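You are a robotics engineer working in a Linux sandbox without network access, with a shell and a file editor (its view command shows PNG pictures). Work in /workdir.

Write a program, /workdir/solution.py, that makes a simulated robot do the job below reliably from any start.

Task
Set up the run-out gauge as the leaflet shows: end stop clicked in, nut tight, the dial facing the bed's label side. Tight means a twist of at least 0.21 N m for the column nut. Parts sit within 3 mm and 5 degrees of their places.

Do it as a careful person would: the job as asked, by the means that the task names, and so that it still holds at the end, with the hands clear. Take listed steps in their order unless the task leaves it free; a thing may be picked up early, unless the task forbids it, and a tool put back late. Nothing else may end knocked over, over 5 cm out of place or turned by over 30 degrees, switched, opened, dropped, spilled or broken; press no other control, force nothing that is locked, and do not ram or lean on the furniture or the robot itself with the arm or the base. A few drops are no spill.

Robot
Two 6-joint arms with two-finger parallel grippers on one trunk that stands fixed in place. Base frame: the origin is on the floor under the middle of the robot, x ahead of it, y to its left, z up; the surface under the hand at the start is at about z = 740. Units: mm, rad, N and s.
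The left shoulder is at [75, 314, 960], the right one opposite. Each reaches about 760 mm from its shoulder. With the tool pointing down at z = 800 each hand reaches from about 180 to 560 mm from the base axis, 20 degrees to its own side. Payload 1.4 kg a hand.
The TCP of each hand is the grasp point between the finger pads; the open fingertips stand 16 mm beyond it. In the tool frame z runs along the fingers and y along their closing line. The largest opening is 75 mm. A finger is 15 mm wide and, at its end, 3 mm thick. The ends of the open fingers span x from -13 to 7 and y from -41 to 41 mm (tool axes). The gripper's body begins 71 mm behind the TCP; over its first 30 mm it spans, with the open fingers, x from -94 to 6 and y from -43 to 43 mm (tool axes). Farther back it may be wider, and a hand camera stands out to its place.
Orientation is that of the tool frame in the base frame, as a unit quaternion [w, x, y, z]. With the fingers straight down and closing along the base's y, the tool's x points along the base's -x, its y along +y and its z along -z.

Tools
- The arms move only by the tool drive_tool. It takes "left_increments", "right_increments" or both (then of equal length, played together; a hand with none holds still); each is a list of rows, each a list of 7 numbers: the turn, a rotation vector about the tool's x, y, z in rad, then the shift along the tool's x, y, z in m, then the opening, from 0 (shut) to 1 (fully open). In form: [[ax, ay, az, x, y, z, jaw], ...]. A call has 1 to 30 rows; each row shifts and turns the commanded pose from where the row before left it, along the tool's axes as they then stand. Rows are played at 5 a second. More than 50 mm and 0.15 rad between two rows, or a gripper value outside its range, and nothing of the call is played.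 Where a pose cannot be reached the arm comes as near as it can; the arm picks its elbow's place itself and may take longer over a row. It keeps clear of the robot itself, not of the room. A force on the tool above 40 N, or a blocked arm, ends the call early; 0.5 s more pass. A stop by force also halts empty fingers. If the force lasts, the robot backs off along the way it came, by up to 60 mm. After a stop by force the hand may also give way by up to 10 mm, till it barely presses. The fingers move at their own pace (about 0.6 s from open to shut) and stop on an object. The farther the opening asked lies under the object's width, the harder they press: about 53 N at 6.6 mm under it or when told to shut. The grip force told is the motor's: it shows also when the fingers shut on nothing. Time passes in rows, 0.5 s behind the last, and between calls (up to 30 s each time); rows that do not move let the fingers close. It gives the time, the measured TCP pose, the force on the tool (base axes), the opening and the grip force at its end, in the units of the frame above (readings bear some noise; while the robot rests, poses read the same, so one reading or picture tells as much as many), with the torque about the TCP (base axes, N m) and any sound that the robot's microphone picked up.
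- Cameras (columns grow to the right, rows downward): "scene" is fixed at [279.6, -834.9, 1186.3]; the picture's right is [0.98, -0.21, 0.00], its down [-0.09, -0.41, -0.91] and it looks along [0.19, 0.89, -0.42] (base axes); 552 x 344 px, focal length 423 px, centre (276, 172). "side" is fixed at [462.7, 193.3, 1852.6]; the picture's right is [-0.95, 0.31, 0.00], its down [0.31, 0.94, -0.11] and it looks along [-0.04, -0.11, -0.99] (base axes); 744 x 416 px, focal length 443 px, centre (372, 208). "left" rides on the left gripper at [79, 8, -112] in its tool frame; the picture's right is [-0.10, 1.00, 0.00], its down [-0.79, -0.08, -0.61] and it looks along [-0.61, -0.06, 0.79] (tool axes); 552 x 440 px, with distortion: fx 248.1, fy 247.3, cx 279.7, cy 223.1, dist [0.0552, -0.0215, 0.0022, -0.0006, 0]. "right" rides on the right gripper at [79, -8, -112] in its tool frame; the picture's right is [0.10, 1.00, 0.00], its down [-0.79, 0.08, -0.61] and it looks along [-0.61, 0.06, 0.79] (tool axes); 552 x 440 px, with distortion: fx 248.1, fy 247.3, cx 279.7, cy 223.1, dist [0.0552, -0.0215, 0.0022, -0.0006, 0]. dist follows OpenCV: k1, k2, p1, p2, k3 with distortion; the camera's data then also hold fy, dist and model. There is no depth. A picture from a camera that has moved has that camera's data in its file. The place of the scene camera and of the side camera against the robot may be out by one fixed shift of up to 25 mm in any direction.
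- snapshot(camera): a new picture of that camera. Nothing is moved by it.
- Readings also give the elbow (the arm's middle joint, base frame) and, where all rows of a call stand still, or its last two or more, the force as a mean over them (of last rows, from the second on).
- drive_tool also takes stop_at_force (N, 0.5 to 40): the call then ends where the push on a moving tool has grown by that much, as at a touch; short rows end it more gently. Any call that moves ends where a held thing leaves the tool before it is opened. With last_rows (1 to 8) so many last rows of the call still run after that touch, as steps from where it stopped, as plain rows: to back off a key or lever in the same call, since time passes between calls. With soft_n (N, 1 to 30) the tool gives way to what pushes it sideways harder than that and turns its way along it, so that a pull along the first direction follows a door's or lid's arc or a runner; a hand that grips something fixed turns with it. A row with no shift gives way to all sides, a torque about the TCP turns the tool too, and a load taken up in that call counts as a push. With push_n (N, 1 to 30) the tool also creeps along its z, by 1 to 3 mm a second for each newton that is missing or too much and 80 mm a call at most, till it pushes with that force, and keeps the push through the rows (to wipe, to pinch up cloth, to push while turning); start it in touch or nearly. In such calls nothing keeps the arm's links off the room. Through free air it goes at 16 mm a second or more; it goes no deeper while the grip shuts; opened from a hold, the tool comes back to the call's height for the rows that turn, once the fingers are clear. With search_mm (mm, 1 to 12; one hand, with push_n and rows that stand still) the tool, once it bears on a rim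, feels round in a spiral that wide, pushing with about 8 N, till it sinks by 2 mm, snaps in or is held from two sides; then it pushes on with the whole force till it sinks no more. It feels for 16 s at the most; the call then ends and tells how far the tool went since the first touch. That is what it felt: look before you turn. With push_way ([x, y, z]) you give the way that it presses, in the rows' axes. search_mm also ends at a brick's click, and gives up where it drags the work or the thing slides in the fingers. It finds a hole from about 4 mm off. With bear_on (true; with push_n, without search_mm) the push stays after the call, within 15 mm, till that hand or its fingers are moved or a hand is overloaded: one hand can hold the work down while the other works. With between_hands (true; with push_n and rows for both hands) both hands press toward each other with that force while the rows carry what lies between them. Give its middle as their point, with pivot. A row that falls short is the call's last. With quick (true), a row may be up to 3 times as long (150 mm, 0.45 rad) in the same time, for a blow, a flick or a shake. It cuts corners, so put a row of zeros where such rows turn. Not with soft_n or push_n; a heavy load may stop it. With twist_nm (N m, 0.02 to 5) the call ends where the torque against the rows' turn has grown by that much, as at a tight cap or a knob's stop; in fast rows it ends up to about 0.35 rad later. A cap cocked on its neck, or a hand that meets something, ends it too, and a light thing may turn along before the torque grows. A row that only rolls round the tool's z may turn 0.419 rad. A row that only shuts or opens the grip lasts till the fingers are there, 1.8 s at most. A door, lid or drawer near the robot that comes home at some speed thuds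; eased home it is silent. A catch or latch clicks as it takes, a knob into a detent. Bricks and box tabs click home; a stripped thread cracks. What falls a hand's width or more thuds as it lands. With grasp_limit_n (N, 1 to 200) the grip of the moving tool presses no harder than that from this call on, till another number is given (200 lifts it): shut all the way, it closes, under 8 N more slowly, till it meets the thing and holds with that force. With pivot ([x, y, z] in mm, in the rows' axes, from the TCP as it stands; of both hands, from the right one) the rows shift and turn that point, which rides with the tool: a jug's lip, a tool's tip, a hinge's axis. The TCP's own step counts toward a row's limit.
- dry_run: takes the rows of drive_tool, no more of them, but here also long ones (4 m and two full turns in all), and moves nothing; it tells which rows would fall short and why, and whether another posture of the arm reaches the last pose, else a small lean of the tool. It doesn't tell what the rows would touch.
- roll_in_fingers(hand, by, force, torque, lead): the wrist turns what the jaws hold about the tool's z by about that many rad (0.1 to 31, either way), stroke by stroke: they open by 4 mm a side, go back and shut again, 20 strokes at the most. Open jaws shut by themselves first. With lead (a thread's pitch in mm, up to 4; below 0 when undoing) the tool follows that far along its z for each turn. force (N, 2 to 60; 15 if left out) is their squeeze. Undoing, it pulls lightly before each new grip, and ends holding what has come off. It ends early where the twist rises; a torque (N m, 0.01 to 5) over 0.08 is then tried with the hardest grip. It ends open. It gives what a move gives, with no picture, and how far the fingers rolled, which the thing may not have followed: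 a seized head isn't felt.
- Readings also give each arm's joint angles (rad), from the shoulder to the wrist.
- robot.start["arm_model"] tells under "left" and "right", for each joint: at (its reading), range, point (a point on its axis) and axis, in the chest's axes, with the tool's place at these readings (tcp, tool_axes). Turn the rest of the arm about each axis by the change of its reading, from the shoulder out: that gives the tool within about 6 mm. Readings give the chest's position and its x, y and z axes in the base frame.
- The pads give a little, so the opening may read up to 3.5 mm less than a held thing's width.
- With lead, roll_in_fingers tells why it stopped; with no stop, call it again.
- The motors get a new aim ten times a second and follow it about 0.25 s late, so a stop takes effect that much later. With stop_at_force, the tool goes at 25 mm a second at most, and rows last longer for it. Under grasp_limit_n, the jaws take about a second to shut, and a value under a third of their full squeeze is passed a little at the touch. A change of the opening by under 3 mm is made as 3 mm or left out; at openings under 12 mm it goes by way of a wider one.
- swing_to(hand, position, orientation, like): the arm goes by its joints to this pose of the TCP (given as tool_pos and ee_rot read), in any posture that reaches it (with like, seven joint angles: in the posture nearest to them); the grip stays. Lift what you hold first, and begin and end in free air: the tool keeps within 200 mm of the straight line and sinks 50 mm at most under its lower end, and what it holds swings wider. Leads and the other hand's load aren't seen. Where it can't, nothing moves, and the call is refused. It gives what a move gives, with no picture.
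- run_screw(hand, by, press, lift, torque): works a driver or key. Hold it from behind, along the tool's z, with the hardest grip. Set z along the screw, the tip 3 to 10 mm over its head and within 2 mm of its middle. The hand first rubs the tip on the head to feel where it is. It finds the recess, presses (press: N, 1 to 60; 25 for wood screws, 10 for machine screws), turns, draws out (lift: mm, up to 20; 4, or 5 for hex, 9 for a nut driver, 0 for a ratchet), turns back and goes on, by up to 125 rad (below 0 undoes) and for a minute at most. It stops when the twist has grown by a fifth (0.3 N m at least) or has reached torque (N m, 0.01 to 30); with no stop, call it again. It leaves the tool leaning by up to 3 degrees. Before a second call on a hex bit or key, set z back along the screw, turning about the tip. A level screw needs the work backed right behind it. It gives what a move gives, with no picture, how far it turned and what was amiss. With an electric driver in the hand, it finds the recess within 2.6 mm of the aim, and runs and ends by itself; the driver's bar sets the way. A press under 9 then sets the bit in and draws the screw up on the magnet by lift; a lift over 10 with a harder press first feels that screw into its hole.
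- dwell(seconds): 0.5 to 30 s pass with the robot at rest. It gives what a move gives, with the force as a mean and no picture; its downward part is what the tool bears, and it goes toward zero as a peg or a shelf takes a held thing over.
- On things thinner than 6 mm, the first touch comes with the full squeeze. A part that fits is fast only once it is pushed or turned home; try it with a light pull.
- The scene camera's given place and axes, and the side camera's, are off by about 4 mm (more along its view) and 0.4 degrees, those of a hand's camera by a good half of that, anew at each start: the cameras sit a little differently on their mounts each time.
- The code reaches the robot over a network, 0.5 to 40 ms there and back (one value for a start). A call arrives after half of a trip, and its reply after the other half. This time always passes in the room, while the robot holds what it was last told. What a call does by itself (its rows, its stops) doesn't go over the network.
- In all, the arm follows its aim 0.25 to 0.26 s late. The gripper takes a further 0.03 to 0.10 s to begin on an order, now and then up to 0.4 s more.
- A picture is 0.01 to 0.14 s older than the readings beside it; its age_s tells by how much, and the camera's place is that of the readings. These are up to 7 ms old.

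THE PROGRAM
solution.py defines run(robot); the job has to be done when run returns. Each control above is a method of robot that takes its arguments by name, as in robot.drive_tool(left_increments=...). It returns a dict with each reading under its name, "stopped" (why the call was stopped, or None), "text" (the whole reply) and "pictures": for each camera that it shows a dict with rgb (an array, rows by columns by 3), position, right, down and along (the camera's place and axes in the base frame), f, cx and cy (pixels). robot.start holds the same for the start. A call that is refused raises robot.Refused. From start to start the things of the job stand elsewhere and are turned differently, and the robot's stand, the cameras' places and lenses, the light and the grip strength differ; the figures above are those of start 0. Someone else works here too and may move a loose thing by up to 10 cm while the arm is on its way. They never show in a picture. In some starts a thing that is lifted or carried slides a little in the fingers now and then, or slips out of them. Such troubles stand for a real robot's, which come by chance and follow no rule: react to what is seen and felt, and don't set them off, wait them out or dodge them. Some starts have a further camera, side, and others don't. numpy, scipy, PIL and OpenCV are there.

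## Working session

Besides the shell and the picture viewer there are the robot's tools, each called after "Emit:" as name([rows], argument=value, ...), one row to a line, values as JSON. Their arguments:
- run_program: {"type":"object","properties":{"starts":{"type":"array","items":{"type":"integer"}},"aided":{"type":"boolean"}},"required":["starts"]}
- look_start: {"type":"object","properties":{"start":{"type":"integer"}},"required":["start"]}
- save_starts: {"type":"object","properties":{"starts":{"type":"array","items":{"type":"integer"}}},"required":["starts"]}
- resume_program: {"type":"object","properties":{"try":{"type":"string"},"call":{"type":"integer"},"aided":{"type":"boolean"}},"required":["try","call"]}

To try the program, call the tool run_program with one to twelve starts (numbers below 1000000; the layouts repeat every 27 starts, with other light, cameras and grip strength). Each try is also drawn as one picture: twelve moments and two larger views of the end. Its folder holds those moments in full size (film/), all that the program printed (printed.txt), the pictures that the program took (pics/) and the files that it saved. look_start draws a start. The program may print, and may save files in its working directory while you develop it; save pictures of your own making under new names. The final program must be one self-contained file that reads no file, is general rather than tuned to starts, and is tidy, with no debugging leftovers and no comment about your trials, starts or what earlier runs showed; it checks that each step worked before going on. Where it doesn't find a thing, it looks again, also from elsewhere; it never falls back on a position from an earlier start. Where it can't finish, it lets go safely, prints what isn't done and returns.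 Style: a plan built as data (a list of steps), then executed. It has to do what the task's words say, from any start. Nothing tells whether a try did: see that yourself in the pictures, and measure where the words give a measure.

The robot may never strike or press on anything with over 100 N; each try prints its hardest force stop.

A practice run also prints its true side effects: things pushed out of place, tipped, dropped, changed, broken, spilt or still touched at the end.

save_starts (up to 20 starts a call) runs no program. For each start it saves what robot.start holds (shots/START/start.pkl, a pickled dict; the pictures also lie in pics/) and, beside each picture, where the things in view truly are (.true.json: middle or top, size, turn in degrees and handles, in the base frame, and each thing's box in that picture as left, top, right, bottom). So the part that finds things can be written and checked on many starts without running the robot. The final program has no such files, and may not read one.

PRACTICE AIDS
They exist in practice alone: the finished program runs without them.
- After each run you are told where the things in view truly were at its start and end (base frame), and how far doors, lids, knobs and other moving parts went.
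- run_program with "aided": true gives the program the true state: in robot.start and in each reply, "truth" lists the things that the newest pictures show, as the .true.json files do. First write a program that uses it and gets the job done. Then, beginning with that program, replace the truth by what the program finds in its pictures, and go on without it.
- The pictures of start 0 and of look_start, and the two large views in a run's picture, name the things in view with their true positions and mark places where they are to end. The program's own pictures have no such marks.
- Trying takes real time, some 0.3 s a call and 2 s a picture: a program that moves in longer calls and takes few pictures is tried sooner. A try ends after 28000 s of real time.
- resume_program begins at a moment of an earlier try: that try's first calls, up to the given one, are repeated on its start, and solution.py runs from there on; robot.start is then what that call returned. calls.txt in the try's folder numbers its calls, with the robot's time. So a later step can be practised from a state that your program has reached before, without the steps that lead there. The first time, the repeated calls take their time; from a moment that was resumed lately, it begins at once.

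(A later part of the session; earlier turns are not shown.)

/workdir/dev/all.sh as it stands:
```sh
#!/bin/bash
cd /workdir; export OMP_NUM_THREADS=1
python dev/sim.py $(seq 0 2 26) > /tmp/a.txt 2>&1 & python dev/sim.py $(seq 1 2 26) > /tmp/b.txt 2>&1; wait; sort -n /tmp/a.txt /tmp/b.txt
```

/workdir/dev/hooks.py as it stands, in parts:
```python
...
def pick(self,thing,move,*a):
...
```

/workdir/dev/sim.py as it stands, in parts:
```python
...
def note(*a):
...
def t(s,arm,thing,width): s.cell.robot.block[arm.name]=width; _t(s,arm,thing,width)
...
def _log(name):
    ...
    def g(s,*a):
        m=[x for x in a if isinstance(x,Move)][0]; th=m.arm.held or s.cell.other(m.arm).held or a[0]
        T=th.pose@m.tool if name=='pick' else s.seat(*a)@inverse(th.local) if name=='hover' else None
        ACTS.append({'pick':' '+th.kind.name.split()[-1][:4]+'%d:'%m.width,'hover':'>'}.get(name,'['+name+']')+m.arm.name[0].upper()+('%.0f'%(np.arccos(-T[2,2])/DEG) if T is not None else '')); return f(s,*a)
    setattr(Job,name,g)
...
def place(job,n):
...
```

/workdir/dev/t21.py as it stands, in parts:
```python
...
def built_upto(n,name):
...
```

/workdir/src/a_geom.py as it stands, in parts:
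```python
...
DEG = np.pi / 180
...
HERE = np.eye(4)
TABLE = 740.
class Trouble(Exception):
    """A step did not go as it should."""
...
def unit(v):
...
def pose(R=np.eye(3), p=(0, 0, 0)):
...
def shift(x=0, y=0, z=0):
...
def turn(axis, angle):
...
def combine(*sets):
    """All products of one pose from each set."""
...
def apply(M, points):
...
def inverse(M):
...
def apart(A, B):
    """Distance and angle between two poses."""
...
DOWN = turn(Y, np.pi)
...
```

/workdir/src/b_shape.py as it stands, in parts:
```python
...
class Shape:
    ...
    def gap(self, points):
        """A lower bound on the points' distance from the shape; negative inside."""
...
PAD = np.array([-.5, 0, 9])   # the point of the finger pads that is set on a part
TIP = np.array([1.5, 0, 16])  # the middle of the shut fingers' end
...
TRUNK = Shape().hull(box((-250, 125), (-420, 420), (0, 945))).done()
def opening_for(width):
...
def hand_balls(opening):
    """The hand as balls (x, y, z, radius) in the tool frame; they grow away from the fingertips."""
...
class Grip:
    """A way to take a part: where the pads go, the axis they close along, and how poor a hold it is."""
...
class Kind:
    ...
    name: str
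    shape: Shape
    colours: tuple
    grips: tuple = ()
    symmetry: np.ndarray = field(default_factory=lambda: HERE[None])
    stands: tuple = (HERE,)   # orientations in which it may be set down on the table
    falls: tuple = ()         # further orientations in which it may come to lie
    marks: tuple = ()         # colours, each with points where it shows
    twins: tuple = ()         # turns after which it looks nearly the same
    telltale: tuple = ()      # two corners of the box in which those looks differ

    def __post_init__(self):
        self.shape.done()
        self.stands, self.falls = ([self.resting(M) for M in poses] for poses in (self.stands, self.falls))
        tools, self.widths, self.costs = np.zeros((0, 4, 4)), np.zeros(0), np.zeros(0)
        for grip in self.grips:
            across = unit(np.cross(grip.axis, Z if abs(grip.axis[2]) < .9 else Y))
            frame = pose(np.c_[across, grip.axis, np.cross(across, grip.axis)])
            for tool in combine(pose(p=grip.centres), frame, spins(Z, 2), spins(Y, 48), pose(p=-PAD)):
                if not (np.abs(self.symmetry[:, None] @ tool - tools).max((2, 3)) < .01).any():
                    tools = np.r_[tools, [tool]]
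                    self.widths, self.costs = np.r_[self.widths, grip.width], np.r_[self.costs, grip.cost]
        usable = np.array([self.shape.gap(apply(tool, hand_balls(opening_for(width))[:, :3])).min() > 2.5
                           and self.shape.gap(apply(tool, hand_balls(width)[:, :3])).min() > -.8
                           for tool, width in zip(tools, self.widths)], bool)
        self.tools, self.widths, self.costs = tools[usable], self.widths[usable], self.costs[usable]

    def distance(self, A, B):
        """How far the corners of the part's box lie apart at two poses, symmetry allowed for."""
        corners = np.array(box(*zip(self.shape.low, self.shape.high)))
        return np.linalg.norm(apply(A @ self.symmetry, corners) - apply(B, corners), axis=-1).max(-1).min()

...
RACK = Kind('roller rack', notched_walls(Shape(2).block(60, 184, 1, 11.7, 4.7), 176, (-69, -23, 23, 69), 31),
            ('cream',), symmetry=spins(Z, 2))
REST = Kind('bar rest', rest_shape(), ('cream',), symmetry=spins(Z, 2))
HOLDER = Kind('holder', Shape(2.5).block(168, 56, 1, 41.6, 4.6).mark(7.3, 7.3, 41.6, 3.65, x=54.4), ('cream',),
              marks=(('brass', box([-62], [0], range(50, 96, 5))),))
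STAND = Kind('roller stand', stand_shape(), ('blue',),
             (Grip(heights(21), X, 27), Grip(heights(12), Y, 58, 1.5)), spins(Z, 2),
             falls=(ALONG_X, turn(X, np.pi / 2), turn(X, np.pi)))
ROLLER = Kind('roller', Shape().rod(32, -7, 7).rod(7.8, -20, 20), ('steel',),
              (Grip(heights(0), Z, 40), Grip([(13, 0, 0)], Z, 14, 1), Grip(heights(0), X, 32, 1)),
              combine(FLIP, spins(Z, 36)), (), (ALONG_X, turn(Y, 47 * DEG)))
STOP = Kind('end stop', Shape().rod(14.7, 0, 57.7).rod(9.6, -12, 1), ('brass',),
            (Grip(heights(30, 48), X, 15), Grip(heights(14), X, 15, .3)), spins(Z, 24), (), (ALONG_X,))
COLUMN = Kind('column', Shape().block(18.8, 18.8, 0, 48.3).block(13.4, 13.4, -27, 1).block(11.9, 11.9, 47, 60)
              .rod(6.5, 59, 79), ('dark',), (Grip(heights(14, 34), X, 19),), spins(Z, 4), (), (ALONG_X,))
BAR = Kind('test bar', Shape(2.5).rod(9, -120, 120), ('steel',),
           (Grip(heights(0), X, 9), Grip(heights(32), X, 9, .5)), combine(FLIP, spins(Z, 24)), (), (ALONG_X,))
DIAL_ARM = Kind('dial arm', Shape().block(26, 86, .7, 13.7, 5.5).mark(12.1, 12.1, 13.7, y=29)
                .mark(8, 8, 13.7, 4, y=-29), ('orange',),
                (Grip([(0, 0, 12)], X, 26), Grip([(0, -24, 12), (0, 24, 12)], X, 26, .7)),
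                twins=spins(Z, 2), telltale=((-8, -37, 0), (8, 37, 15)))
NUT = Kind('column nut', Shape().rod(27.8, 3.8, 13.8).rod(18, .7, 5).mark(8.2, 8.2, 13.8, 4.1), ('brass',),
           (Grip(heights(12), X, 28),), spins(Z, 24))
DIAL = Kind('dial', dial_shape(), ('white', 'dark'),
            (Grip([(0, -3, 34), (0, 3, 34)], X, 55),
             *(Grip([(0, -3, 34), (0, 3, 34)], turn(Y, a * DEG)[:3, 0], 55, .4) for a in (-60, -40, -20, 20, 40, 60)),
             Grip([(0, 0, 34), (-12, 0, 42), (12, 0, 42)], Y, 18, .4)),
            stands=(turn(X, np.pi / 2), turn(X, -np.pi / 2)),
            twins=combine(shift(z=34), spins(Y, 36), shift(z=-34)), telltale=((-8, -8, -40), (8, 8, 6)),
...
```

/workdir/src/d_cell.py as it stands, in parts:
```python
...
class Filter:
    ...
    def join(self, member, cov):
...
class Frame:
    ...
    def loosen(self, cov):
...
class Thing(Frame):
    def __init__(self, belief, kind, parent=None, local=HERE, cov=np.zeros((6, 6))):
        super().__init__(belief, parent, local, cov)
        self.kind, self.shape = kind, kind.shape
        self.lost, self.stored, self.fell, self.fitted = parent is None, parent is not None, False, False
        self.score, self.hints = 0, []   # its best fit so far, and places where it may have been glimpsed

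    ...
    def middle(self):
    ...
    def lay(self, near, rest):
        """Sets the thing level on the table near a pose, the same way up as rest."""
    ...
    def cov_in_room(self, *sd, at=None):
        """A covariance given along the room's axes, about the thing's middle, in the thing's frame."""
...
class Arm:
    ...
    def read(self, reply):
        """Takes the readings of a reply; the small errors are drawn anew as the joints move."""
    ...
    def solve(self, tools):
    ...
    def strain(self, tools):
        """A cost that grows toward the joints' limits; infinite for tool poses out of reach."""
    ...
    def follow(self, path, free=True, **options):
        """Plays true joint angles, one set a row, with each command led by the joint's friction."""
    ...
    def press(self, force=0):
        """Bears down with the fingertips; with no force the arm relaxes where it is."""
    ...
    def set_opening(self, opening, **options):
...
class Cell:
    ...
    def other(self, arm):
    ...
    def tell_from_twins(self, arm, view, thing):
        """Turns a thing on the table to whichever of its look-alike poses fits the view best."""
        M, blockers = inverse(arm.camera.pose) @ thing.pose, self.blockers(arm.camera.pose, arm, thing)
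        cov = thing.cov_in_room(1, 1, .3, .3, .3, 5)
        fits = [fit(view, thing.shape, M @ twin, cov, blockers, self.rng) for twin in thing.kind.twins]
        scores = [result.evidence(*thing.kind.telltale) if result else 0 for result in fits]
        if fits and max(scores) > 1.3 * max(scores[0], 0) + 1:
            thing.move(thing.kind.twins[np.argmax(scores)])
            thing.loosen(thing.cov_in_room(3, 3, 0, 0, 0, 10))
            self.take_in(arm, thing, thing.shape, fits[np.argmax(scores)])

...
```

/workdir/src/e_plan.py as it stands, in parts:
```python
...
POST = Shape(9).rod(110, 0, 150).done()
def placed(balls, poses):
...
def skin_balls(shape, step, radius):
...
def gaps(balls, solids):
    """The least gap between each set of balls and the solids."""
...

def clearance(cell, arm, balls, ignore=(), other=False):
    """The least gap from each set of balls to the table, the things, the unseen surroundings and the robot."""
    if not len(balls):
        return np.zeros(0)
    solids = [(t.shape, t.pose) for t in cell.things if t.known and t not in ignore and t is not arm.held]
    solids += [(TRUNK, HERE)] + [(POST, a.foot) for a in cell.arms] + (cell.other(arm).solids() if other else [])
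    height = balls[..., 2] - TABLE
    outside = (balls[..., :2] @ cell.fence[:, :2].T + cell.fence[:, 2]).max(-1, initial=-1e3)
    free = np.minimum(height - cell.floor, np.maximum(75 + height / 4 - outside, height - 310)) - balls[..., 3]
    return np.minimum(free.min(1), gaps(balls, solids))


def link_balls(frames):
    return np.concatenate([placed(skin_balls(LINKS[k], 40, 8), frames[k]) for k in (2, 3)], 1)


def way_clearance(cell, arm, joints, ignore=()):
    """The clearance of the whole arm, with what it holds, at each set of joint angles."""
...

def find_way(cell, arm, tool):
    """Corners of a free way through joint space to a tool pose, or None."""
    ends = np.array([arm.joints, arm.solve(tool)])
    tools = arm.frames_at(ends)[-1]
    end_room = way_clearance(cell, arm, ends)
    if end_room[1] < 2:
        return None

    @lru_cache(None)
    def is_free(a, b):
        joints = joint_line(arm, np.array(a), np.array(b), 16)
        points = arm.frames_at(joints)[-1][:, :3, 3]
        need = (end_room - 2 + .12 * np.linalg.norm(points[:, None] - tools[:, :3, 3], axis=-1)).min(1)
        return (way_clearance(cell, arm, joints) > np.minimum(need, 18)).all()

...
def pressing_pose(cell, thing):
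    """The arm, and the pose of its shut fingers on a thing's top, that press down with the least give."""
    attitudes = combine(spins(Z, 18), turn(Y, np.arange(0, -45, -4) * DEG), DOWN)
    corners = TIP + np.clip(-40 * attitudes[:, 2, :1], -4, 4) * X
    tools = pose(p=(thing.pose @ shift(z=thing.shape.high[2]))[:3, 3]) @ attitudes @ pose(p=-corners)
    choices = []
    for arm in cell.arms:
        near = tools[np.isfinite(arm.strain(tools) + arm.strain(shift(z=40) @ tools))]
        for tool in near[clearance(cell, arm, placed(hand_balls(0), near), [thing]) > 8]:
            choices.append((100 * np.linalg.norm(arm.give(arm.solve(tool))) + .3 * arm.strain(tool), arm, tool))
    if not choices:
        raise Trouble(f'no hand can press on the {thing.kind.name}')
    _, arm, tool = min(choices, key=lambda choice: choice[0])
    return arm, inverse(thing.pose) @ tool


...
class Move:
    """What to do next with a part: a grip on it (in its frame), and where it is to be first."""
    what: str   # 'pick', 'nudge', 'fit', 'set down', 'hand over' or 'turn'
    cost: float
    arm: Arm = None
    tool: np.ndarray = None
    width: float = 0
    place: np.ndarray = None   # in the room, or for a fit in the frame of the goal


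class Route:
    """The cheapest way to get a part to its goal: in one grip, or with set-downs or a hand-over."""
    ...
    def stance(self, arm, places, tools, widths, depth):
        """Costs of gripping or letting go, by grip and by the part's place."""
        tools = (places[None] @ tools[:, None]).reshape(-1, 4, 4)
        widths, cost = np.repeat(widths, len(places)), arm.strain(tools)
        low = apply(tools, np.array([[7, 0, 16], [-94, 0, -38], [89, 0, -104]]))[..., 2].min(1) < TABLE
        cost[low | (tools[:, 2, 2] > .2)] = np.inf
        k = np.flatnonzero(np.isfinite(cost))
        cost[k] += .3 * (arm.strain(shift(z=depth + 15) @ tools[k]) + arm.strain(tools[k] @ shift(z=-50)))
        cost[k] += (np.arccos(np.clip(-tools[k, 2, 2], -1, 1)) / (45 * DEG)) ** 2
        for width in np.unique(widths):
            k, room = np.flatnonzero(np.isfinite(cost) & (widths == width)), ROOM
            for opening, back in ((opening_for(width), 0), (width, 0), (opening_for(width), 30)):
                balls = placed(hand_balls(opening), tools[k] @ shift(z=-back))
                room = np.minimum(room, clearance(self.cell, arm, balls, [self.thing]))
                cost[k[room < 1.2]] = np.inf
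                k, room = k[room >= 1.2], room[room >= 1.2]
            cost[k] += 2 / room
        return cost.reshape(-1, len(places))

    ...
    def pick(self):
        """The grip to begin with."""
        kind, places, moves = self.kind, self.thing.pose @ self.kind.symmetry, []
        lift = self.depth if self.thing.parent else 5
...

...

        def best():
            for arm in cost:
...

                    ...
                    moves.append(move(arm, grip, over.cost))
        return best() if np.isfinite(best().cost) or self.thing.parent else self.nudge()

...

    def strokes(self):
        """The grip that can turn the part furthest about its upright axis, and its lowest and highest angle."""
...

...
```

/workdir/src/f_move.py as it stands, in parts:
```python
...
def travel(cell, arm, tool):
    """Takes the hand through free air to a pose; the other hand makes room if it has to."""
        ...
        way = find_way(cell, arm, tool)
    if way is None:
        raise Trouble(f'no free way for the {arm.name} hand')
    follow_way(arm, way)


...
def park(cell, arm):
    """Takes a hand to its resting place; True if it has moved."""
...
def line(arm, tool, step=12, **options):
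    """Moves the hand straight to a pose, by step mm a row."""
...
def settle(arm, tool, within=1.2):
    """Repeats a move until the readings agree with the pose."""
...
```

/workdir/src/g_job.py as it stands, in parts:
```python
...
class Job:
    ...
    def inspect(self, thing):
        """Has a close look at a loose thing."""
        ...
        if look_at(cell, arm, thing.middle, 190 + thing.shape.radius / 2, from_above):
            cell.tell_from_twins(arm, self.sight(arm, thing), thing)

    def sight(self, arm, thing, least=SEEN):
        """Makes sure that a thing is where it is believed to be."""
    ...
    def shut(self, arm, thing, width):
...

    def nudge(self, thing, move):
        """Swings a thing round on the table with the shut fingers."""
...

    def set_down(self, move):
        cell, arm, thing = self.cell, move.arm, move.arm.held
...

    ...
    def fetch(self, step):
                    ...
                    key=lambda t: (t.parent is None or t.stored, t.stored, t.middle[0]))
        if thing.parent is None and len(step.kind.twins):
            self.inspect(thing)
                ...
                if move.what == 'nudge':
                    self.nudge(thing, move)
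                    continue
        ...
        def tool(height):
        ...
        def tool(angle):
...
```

```bash
cd /workdir && cat > dev/t22.py <<'E'
import sys; sys.argv=sys.argv[:1]
exec(open('/workdir/dev/t21.py').read())
job,step=built_upto(15,'dial arm'); cell=job.cell; arm=cell.arms[1]; th=[t for t in cell.things if t.kind is step.kind][0]
for roll in range(0,100,15):
    out=[]
    for tilt in range(36,66,4):
        A=turn(Y,-tilt*DEG)@DOWN@turn(Z,roll*DEG); xs=np.arange(600,800,2.)
        T=shift(xs,-283,8.5)@A@pose(p=-TIP); ok=np.isfinite(arm.strain(T)); b=placed(hand_balls(0),T[ok][-1:]); 
        body=b[0][hand_balls(0)[:,2]<0]
        out.append('%d:x%d t%.0f c%.0f'%(tilt,xs[ok][-1],(body[:,2]-body[:,3]).min()-TABLE,clearance(cell,arm,placed(hand_balls(0),shift(np.arange(700,752,10.),-283,8.5)@A@pose(p=-TIP)),[th]).min()))
    print(roll,' | '.join(out))
print([(k.name,len(k.tools)) for k in (STAND,ROLLER,STOP,COLUMN,BAR,DIAL_ARM,NUT,DIAL)],len(hand_balls(0)))
print([t.middle for t in cell.things if t.kind is HOLDER])
E
OMP_NUM_THREADS=1 python dev/t22.py
```

```text
Traceback (most recent call last):
  File "/workdir/dev/t22.py", line 9, in <module>
    body=b[0][hand_balls(0)[:,2]<0]
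         ~^^^
IndexError: index 0 is out of bounds for axis 0 with size 0
```

```bash
cd /workdir && sed -i 's/        body=b/        if not ok.any(): continue\n        body=b/' dev/t22.py && OMP_NUM_THREADS=1 python dev/t22.py
```

```text
0 
15 
30 
45 
60 
75 
90 
[('roller stand', 96), ('roller', 31), ('end stop', 142), ('column', 93), ('test bar', 46), ('dial arm', 278), ('column nut', 48), ('dial', 1310)] 488
[array([ 628. , -285. ,  761.3])]
```

```bash
cd /workdir && sed -i 's/,8.5)/,748.5)/g' dev/t22.py && OMP_NUM_THREADS=1 python dev/t22.py
```

```text
0 36:x700 t25 c4 | 40:x716 t24 c-1 | 44:x732 t22 c-10 | 48:x746 t20 c-9 | 52:x760 t10 c-11 | 56:x772 t-2 c-16 | 60:x784 t-14 c-18 | 64:x794 t-25 c-25
15 36:x702 t24 c-2 | 40:x718 t23 c-5 | 44:x734 t21 c-8 | 48:x748 t18 c-15 | 52:x762 t8 c-14 | 56:x774 t-4 c-15 | 60:x784 t-16 c-19 | 64:x794 t-27 c-27
30 36:x706 t24 c-6 | 40:x722 t22 c-10 | 44:x736 t20 c-13 | 48:x750 t19 c-17 | 52:x764 t11 c-19 | 56:x776 t0 c-24 | 60:x786 t-11 c-21 | 64:x796 t-23 c-24
45 36:x710 t23 c-10 | 40:x726 t22 c-13 | 44:x742 t20 c-17 | 48:x756 t18 c-21 | 52:x768 t15 c-22 | 56:x780 t8 c-21 | 60:x790 t-2 c-24 | 64:x798 t-12 c-24
60 36:x718 t23 c-12 | 40:x734 t22 c-16 | 44:x748 t20 c-20 | 48:x762 t16 c-23 | 52:x774 t10 c-20 | 56:x784 t4 c-24 | 60:x792 t-1 c-23 | 64:x798 t-7 c-24
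75 36:x728 t23 c-13 | 40:x742 t22 c-18 | 44:x756 t19 c-23 | 48:x768 t13 c-22 | 52:x778 t7 c-22 | 56:x788 t1 c-24 | 60:x796 t-5 c-24 | 64:x798 t-10 c-23
90 36:x736 t20 c-13 | 40:x750 t19 c-17 | 44:x764 t19 c-23 | 48:x774 t13 c-22 | 52:x786 t7 c-24 | 56:x794 t1 c-24 | 60:x798 t-5 c-23 | 64:x798 t-11 c-24
[('roller stand', 96), ('roller', 31), ('end stop', 142), ('column', 93), ('test bar', 46), ('dial arm', 278), ('column nut', 48), ('dial', 1310)] 488
[array([ 628. , -285. ,  761.3])]
```

```bash
cd /workdir && python - <<'E'
p='src/b_shape.py'; s=open(p).read()
old=s[s.index("        usable = np.array([self.shape.gap("):s.index("    def distance(self, A, B):")]
new='''        usable = np.array(list(map(self.admits, tools, self.widths)), bool)
        self.tools, self.widths, self.costs = tools[usable], self.widths[usable], self.costs[usable]

    def admits(self, tool, width):
        """Whether a hand at this pose clears the part when open, and meets it only with the pads when shut."""
        return all(self.shape.gap(apply(tool, hand_balls(opening)[:, :3])).min() > least
                   for opening, least in ((opening_for(width), 2.5), (width, -.8)))

'''
s=s.replace(old,new)
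s=s.replace("    twins: tuple = ()         # turns after which it looks nearly the same","    twins: tuple = (HERE,)    # turns after which it looks nearly the same")
s=s.replace("Grip([(0, -24, 12), (0, 24, 12)], X, 26, .7))","Grip([(0, y, 12) for y in (-32, -16, 16, 32)], X, 26, .7))")
open(p,'w').write(s)

p='src/d_cell.py'; s=open(p).read()
s=s.replace("if fits and max(scores) > 1.3","if max(scores) > 1.3")
open(p,'w').write(s)
p='src/g_job.py'; s=open(p).read()
s=s.replace("if thing.parent is None and len(step.kind.twins):","if thing.parent is None and step.kind.telltale:")
s=s.replace("""            cell.tell_from_twins(arm, self.sight(arm, thing), thing)""","""            cell.tell_from_twins(arm, self.sight(arm, thing), thing)""")
open(p,'w').write(s)
p='src/d_cell.py'; s=open(p).read()
s=s.replace('''whichever of its look-alike poses fits the view best."""
''','''whichever of its look-alike poses fits the view best."""
        if not thing.kind.telltale:
            return
''')
open(p,'w').write(s)

p='src/e_plan.py'; s=open(p).read()
s=s.replace('''def clearance(cell, arm, balls, ignore=(), other=False):
    """The least gap from each set of balls to the table, the things, the unseen surroundings and the robot."""
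    if not len(balls):
        return np.zeros(0)
    solids = [(t.shape, t.pose) for t in cell.things if t.known and t not in ignore and t is not arm.held]
    solids += [(TRUNK, HERE)] + [(POST, a.foot) for a in cell.arms] + (cell.other(arm).solids() if other else [])
''','''def clearance(cell, arm, balls, ignore=(), other=False):
    """The least gap from each set of balls to the table, the things, the unseen surroundings and the robot."""
    if not len(balls):
        return np.zeros(0)
    solids = [(t.shape, t.pose) for t in cell.things if t.known and t not in ignore and t is not arm.held]
    solids += [(TRUNK, HERE), (POST, cell.other(arm).foot)] + (cell.other(arm).solids() if other else [])
''')
s=s.replace('''def link_balls(frames):''','''def hand_clearance(cell, arm, tools, opening, ignore=()):
    return np.concatenate([clearance(cell, arm, placed(hand_balls(opening), some), ignore)
                           for some in np.array_split(tools, len(tools) // 600 + 1)])


def link_balls(frames):''')
s=s.replace("near[clearance(cell, arm, placed(hand_balls(0), near), [thing]) > 8]","near[hand_clearance(cell, arm, near, 0, [thing]) > 8]")
s=s.replace('''                balls = placed(hand_balls(opening), tools[k] @ shift(z=-back))
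                room = np.minimum(room, clearance(self.cell, arm, balls, [self.thing]))
''','''                room = np.minimum(room, hand_clearance(self.cell, arm, tools[k] @ shift(z=-back), opening, [self.thing]))
''')
old=s[s.index("        return best() if np.isfinite(best().cost) or self.thing.parent else self.nudge()"):s.index("    def strokes(self):")]
new='''        if np.isinf(best().cost):
            moves.append(self.odd_grip(self.thing.pose, lift))
        if np.isinf(best().cost) and not self.thing.parent and self.thing.pose[2, 2] > .9:
            moves += self.nudges()
        return best()

    def odd_grip(self, place, lift):
        """The best of many finer and shallower grips, for a part that lies where no usual grip can be had."""
        kind, moves = self.kind, [Move('pick', np.inf)]
        tools = combine(kind.twins[:2], kind.tools, pose(p=PAD), turn(Y, np.arange(3) * 2.5 * DEG), pose(p=-PAD))
        widths = np.resize(np.repeat(kind.widths, 3), len(tools))
        places = combine(shift(z=(2.5, 5)), place, kind.symmetry)
        for arm in self.cell.arms:
            cost = self.stance(arm, places, tools, widths, lift) + .1 * (places[:, 2, 3] - place[2, 3])
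            for k, s in zip(*np.unravel_index(np.argsort(cost, None)[:np.isfinite(cost).sum()], cost.shape)):
                if kind.admits(tool := inverse(place) @ places[s] @ tools[k], widths[k]):
                    moves.append(Move('pick', cost[k, s], arm, tool, widths[k]))
                    break
        return min(moves, key=lambda m: m.cost)

    def nudges(self):
        """Pushes with the shut fingers on one end of a part that swing it round toward where a hand can grip it."""
        cell, thing, half = self.cell, self.thing, self.kind.shape.high
        others = [(t.shape, t.pose) for t in cell.things if t.known and t is not thing]
        arm = min(cell.arms, key=lambda arm: apart(arm.foot, thing.pose)[0])
        outward = turn(Z, np.arctan2(*(thing.pose - arm.foot)[1::-1, 3]))
        tilts, rolls = np.arange(0, 58, 3) * DEG, np.arange(-90, 91, 30) * DEG
        attitudes = outward @ turn(Y, -tilts) @ DOWN @ turn(Z, rolls)[:, None] @ pose(p=-TIP)
        for side, end in product((1, -1), repeat=2):
            touch, pivot = shift(side * (half[0] + 4), end * .78 * half[1], 7.5), shift(y=-end * .37 * half[1])
            swing = thing.pose @ pivot @ turn(Z, side * end * np.arange(-16, 97, 8) * DEG) @ inverse(pivot)
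            tools = pose(p=(swing @ touch)[:, None, None, :3, 3]) @ attitudes   # by angle, roll and tilt
            room = np.reshape([hand_clearance(cell, arm, row.reshape(-1, 4, 4), 0, [thing][:k])
                               for k, row in enumerate(tools)], tools.shape[:3])
            room[gaps(placed(skin_balls(thing.shape, 8, 0), swing[np.maximum(np.arange(15), 3)]), others) < 2] = 0
            cost = np.where(room > 2, arm.strain(tools) + 2 * tilts + 4 / np.maximum(room, 2), np.inf)
            worst = np.maximum.accumulate(cost.min(2))
            for last in np.flatnonzero(np.isfinite(worst.min(1)))[4:]:
                roll, steps = worst[last].argmin(), np.arange(last + 1)
                after = min(self.odd_grip(swing[last], 5).cost, 20 + 20 * abs(swing[last, :3, 1] @ outward[:3, 1]))
                path = inverse(thing.pose) @ tools[steps, roll, cost[steps, roll].argmin(1)]
                yield Move('nudge', .3 * worst[last, roll] + after, arm, path, place=swing[last])

'''
s=s.replace(old,new)
open(p,'w').write(s)
E
export OMP_NUM_THREADS=1; (python dev/sim.py 1 15 17 10 > /tmp/w1.txt 2>&1 &  python dev/sim.py 9 18 23 13 > /tmp/w2.txt 2>&1; wait); cat /tmp/w1.txt /tmp/w2.txt | cut -c1-260
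```

```text
1 ok 11s  stop15:R30>R30 colu19:R30>R30 bar9:R0>R15 arm26:R23>R23 nut28:R30>R30 dial55:R38[hand_over]L>L41
15 dial arm: no hand can grip the dial arm ['fit', 'fetch'] 10s  stop15:R38>R37 colu19:R30>R30 bar9:L0>L15[nudge]R[nudge]R
17 ok 16s  stop15:R23>R22 colu19:R15>R15 bar9:R8>R17[nudge]L arm26:L30>L30 nut28:R15>R15 dial55:R23[hand_over]L>L22
10 ok 13s  stop15:R30>R30 colu19:R23>R22 bar9:R0>R15[nudge]R arm26:R23>R22 nut28:R23>R23 dial55:R22>R67
9 dial: no hand can grip the dial ['fit', 'fetch'] 10s  stop15:R52>R52 colu19:R45>R45 bar9:L8>L17 arm26:R45>R45 nut28:R45>R45
18 dial arm: no free way for the right hand ['fit', 'fetch', 'g', 'set_down', 'travel'] 9s  stop15:R30>R30 colu19:R30>R30 bar9:L8>L17[nudge]R arm26:R38[set_down]R
23 ok 13s  stop15:R23>R22 colu19:R38>R37 bar9:L0>L15 arm26:L0>L0 nut28:L0>L0 dial55:R22[hand_over]L>L22
13 ok 9s  stop15:L23>L22 colu19:L45>L45 bar9:L0>L15[nudge]R arm26:R45>R45 nut28:R45>R45 dial55:R22>R68
```

```bash
cd /workdir && cat > dev/t23.py <<'E'
import sys; B=sys.argv[1:]; sys.argv=sys.argv[:1]
exec(open('/workdir/dev/t21.py').read())
tilt=lambda T:np.arccos(-T[...,2,2])/DEG
for n in map(int,B):
    job,step=built_upto(n,'dial arm'); cell=job.cell; th=[t for t in cell.things if t.kind is step.kind][0]
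    for it in range(3):
        r=Route(cell,th,job.built[step.base].pose@step.goal,step.depth); m=r.pick()
        print(n,th.middle[:2],'yaw %.0f'%(np.arctan2(th.pose[1,1],th.pose[0,1])/DEG),m.what,m.cost)
        if m.what!='nudge': break
        print('   ',' | '.join('%.1f n%d %s t%.0f-%.0f'%(x.cost,len(x.tool),x.tool[0][:2,3].round(),*tilt(th.pose@x.tool)[[0,-1]]) for x in sorted(r.nudges(),key=lambda m:m.cost)[:8]))
        th.lay(m.place,th.pose)
E
export OMP_NUM_THREADS=1; python dev/t23.py 15 18; python dev/why.py 18 | cut -c1-250
```

```text
15 [ 732. -283.] yaw -84 nudge 39.805801589180746
    39.8 n5 [39. 26.] t39-45 | 40.6 n5 [ 38. -28.] t36-45
15 [ 736.3  -281.93] yaw -68 nudge 40.96945035597494
    41.0 n5 [ 38. -30.] t36-45 | 41.0 n6 [ 38. -30.] t36-45
15 [ 740.59 -280.86] yaw -84 pick inf
18 [ 668. -209.] yaw -124 nudge 2.5314348192619036
    2.5 n7 [-24.  32.] t33-24 | 2.7 n6 [-24.  32.] t33-24 | 2.8 n6 [ 35. -22.] t30-36 | 3.0 n5 [-24.  32.] t33-27 | 3.1 n5 [ 35. -22.] t30-36 | 38.7 n5 [-25. -20.] t33-27 | 40.0 n6 [-24. -20.] t39-30
18 [ 662.36 -202.28] yaw -156 pick 9.95222728909957
--- 18 dial arm no free way for the right hand
tilt 37.492420539298415 strain 0.2475270087716828 [ 0.38  0.56  2.    0.31  0.97 -1.1 ] from [ 0.13  1.2   0.83  0.48  1.4  -0.23]
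{'hand': 'bed 25 roller rack 25', 2: 'bed 25 roller rack 25', 3: 'bed 25 roller rack 25', 'held': 'holder 12 bed 25'}
{'hand': 'bed 25 roller rack 25', 2: 'bed 25 roller rack 25', 3: 'bed 25 roller rack 25', 'held': 'table 25 bed 25'}
```

```bash
cd /workdir && python - <<'E'
p='src/e_plan.py'; s=open(p).read()
s=s.replace('''def find_way(cell, arm, tool):
    """Corners of a free way through joint space to a tool pose, or None."""''','''def find_way(cell, arm, tool, room=18):
    """Corners of a way through joint space to a tool pose, with so much room except near its ends; or None."""''')
s=s.replace('''        need = (end_room - 2 + .12 * np.linalg.norm(points[:, None] - tools[:, :3, 3], axis=-1)).min(1)
        return (way_clearance(cell, arm, joints) > np.minimum(need, 18)).all()''','''        need = end_room - 2 + .15 * np.maximum(np.linalg.norm(points[:, None] - tools[:, :3, 3], axis=-1) - 35, 0)
        return (way_clearance(cell, arm, joints) > np.minimum(need.min(1), room)).all()''')
s=s.replace('''    place: np.ndarray = None   # in the room, or for a fit in the frame of the goal
''','''    place: np.ndarray = None   # in the room, or for a fit in the frame of the goal
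    thing: Thing = None        # what a nudge moves
''')
s=s.replace('''        if np.isinf(best().cost):
            moves.append(self.odd_grip(self.thing.pose, lift))
        if np.isinf(best().cost) and not self.thing.parent and self.thing.pose[2, 2] > .9:
            moves += self.nudges()
        return best()
''','''        for resort in ([self.odd_grip(self.thing.pose, lift)], self.swings(), self.clearings()) if np.isinf(
                best().cost) else ():
            moves += resort if np.isinf(best().cost) else []
        return best()
''')
old=s[s.index("    def nudges(self):"):s.index("    def strokes(self):")]
new='''    def nudges(self, thing, places, touch):
        """Pushes with the shut fingers that take a thing to each of the places; it stands at the third."""
        cell, tilts, rolls = self.cell, np.arange(0, 58, 3) * DEG, np.arange(-90, 91, 30) * DEG
        others = [(t.shape, t.pose) for t in cell.things if t.known and t is not thing]
        arm = min(cell.arms, key=lambda arm: apart(arm.foot, thing.pose)[0])
        outward = turn(Z, np.arctan2(*(thing.pose - arm.foot)[1::-1, 3]))
        attitudes = outward @ turn(Y, -tilts) @ DOWN @ turn(Z, rolls)[:, None] @ pose(p=-TIP)
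        tools = pose(p=(places @ touch)[:, None, None, :3, 3]) @ attitudes   # by place, roll and tilt
        room = np.reshape([hand_clearance(cell, arm, some.reshape(-1, 4, 4), 0, [thing] if k else [])
                           for k, some in enumerate(tools)], tools.shape[:3])
        room[3:][gaps(placed(skin_balls(thing.shape, 8, 0), places[3:]), others) < 2] = 0
        cost = np.where(room > 2, arm.strain(tools) + 2 * tilts + 4 / np.maximum(room, 2), np.inf)
        for last, worst in enumerate(np.maximum.accumulate(cost.min(2))):
            if last > 3 and np.isfinite(worst.min()):
                path = [tools[k, worst.argmin(), cost[k, worst.argmin()].argmin()] for k in range(last + 1)]
                yield Move('nudge', .3 * worst.min(), arm, inverse(thing.pose) @ path, place=places[last], thing=thing)

    def swings(self):
        """Nudges on one end of the part that swing it round till a hand can grip it."""
        thing, half = self.thing, self.kind.shape.high
        for side, end in product((1, -1), repeat=2) if not thing.parent and thing.pose[2, 2] > .9 else ():
            touch, pivot = shift(side * (half[0] + 4), end * .78 * half[1], 7.5), shift(y=-end * .37 * half[1])
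            places = thing.pose @ pivot @ turn(Z, side * end * np.arange(-16, 97, 8) * DEG) @ inverse(pivot)
            for move in self.nudges(thing, places, touch):
                move.cost += self.odd_grip(move.place, 5).cost
                yield move

    def clearings(self):
        """Nudges that move an emptied store a little out of the way."""
        for store in self.cell.things:
            if store.kind in (RACK, REST, HOLDER) and not store.nudged and apart(store.pose, self.thing.pose)[0] < 200:
                if not any(t.parent is store for t in self.cell.things):
                    for way in (X, -X, Y, -Y):
                        places = store.pose @ pose(p=np.outer(np.arange(-2, 5) * 9.5, way))
                        touch = pose(p=-way * (store.shape.high + 4) + .65 * store.shape.corners[0][:, 2].max() * Z)
                        for move in list(self.nudges(store, places, touch))[-1:]:
                            home, store.local = store.local, move.place
                            move.cost += min(m.cost for m in (self.odd_grip(self.thing.pose, 5), *self.swings()))
                            store.local = home
                            yield move

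'''
s=s.replace(old,new)
s=s.replace('''        for resort in ([self.odd_grip(self.thing.pose, lift)], self.swings(), self.clearings()) if np.isinf(
                best().cost) else ():
            moves += resort if np.isinf(best().cost) else []
''','''        if np.isinf(best().cost):
            moves.append(self.odd_grip(self.thing.pose, lift))
        for nudges in (self.swings, self.clearings):
            if np.isinf(best().cost):
                moves += nudges()
''')
open(p,'w').write(s)
p='src/d_cell.py'; s=open(p).read()
s=s.replace("        self.lost, self.stored, self.fell, self.fitted = parent is None, parent is not None, False, False\n","        self.lost, self.stored = parent is None, parent is not None\n        self.fell = self.fitted = self.nudged = False\n")
open(p,'w').write(s)
p='src/g_job.py'; s=open(p).read()
old=s[s.index("    def nudge(self, thing, move):"):s.index("    def set_down(self, move):")]
new='''    def nudge(self, move):
        """Pushes a thing over the table with the shut fingers."""
        cell, arm, thing = self.cell, move.arm, move.thing
        park(cell, cell.other(arm))
        arm.set_opening(0)
        travel(cell, arm, shift(z=30) @ thing.pose @ move.tool[0])
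        self.sight(arm, thing)
        path, thing.nudged = thing.pose @ move.tool, True
        settle(arm, path[0], 2)
        arm.follow(arm.solve(path), free=False)
        way, lead = unit((path[-1] - path[-2])[:3] @ [*TIP, 1]), 0
        while lead < 30 and (lag := (path[-1] - arm.pose)[:3] @ [*TIP, 1] @ way) > 4:
            note('lag', lag)
            lead += min(lag, 12)
            arm.follow(arm.solve(pose(p=[lead * way]) @ path[-1]), free=False)
        arm.press()
        note('nudged', (path[-1] - arm.pose)[:3] @ [*TIP, 1])
        line(arm, pose(p=30 * Z - 5 * way) @ arm.pose, 6)
        thing.lay(move.place, thing.pose)
        thing.loosen(thing.cov_in_room(7, 7, 0, 0, 0, 12))
        self.inspect(thing)

'''
s=s.replace(old,new).replace("self.nudge(thing, move)","self.nudge(move)")
open(p,'w').write(s)
p='src/f_move.py'; s=open(p).read()
s=s.replace('''    if way is None:
        raise Trouble(f'no free way''','''    if way is None:
        way = find_way(cell, arm, tool, 7)
    if way is None:
        raise Trouble(f'no free way''')
open(p,'w').write(s)
p='dev/sim.py'; s=open(p).read()
s=s.replace("or a[0]\n","or m.thing or a[0]\n").replace("'['+name+']')","'['+name+(' '+th.kind.name if m.thing else '')+']')")
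open(p,'w').write(s)
E
dev/all.sh | cut -c1-200
```

```text
0 ok 14s  stop15:R45>R45 colu19:R45>R45 bar9:L8>L7 arm26:L30>L30 nut28:R30>R30 dial55:R8[hand_over]L>L15
1 ok 13s  stop15:R30>R30 colu19:R30>R30 bar9:R0>R15 arm26:R23>R23 nut28:R30>R30 dial55:R38[hand_over]L>L41
2 ok 14s  stop15:R23>R22 colu19:R23>R22 bar9:R8>R17 arm26:R15>R15 nut28:R23>R22 dial55:R38[hand_over]L>L41
3 ok 8s  stop15:R38>R37 colu19:R30>R30 bar9:L0>L15 arm26:L15>L15 nut28:L15>L15 dial55:R0>R90
4 ok 13s  stop15:R45>R45 colu19:R52>R52 bar9:L8>L17 arm26:R45>R45 nut28:L38>L37 dial55:R30[hand_over]L>L30
5 ok 18s  stop15:R23>R22 colu19:L45>L45 bar9:L0>L15 arm26:R23[set_down]R arm26:L15>L15 nut28:L7>L7 dial55:R8[hand_over]L>L42
6 ok 14s  stop15:R30>R30 colu19:R23>R23 bar9:L8>L17 arm26:R7>R8 nut28:R38>R37 dial55:R22[hand_over]L>L22
7 ok 7s  stop15:R30>R30 colu19:R30>R30 bar9:R8>R17 arm26:R23>R22 nut28:R23>R22 dial55:R15>R75
8 ok 12s  stop15:R38>R37 colu19:R38>R38 bar9:L8>L17 arm26:R38>R38 nut28:R38>R37 dial55:R15[set_down]R dial55:R22>R67
9 ok 19s  stop15:R52>R52 colu19:R45>R45 bar9:L8>L17 arm26:R45>R45 nut28:R45>R45[nudge holder]R dial55:R43[set_down]R dial55:L22>L67
10 ok 15s  stop15:R30>R30 colu19:R23>R22 bar9:R0>R15[nudge dial arm]R arm26:R23>R22 nut28:R23>R23 dial55:R22>R67
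11 ok 12s  stop15:R38>R37 colu19:R30>R30 bar9:L0>L15 arm26:R30>R30 nut28:R30>R30 dial55:R38[hand_over]L>L15
12 ok 8s  stop15:L45>L45 colu19:R60>R60 bar9:L8>L17 arm26:L45>L45 nut28:R0[set_down]R nut28:L38>L37 dial55:R0>R90
13 ok 11s  stop15:L23>L22 colu19:L45>L45 bar9:L0>L15[nudge dial arm]R arm26:R45>R45 nut28:R45>R45 dial55:R22>R68
14 ok 16s  stop15:R45>R45 colu19:R30>R30 bar9:R15>R21 arm26:R0[set_down]R arm26:R15>R15 nut28:R30>R30 dial55:R0[set_down]R dial55:R22>R67
15 ok 23s  stop15:R38>R37 colu19:R30>R30 bar9:L0>L15[nudge holder]R[nudge dial arm]R arm26:R52>R52 nut28:L23>L22 dial55:R8[set_down]R dial55:R22>R67
16 ok 8s  stop15:R38>R37 colu19:R23>R22 bar9:L0>L15 arm26:R30>R30 nut28:R23>R23 dial55:R22>R67
17 ok 19s  stop15:R23>R22 colu19:R15>R15 bar9:R8>R17[nudge dial arm]L arm26:L30>L30 nut28:R15>R15 dial55:R23[hand_over]L>L22
18 ok 13s  stop15:R30>R30 colu19:R30>R30 bar9:L8>L17[nudge dial arm]R arm26:R38[set_down]R arm26:L23>L22 nut28:L23>L22 dial55:R22>R73
19 ok 17s  stop15:R23>R22 colu19:R15>R15 bar9:R0>R15 arm26:R15>R15 nut28:R15>R15 dial55:R0[hand_over]L>L23
20 ok 9s  stop15:R30>R30 colu19:R30>R30 bar9:L0>L15 arm26:R0[set_down]R arm26:R30>R30 nut28:R38>R37 dial55:R22>R67
21 ok 7s  stop15:L45>L45 colu19:R52>R52 bar9:L0>L15 arm26:L7>L8 nut28:L38>L37 dial55:R22>R67
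22 ok 13s  stop15:R38>R37 colu19:R38>R38 bar9:R8>R17 arm26:R23>R22 nut28:R30>R30 dial55:R0[hand_over]L>L38
23 ok 16s  stop15:R23>R22 colu19:R38>R37 bar9:L0>L15 arm26:L0>L0 nut28:L0>L0 dial55:R22[hand_over]L>L22
24 ok 11s  stop15:R45>R45 colu19:R38>R37 bar9:L0>L15 arm26:R38>R38 nut28:R30>R30 dial55:R30>R67
25 ok 10s  stop15:R45>R45 colu19:R30>R30 bar9:L0>L15 arm26:R0[set_down]R arm26:L15>L15 nut28:L23>L22 dial55:R38>R52
26 ok 8s  stop15:R23>R22 colu19:R15>R15 bar9:L0>L15 arm26:R7>R8 nut28:R15>R15 dial55:R22>R68
```

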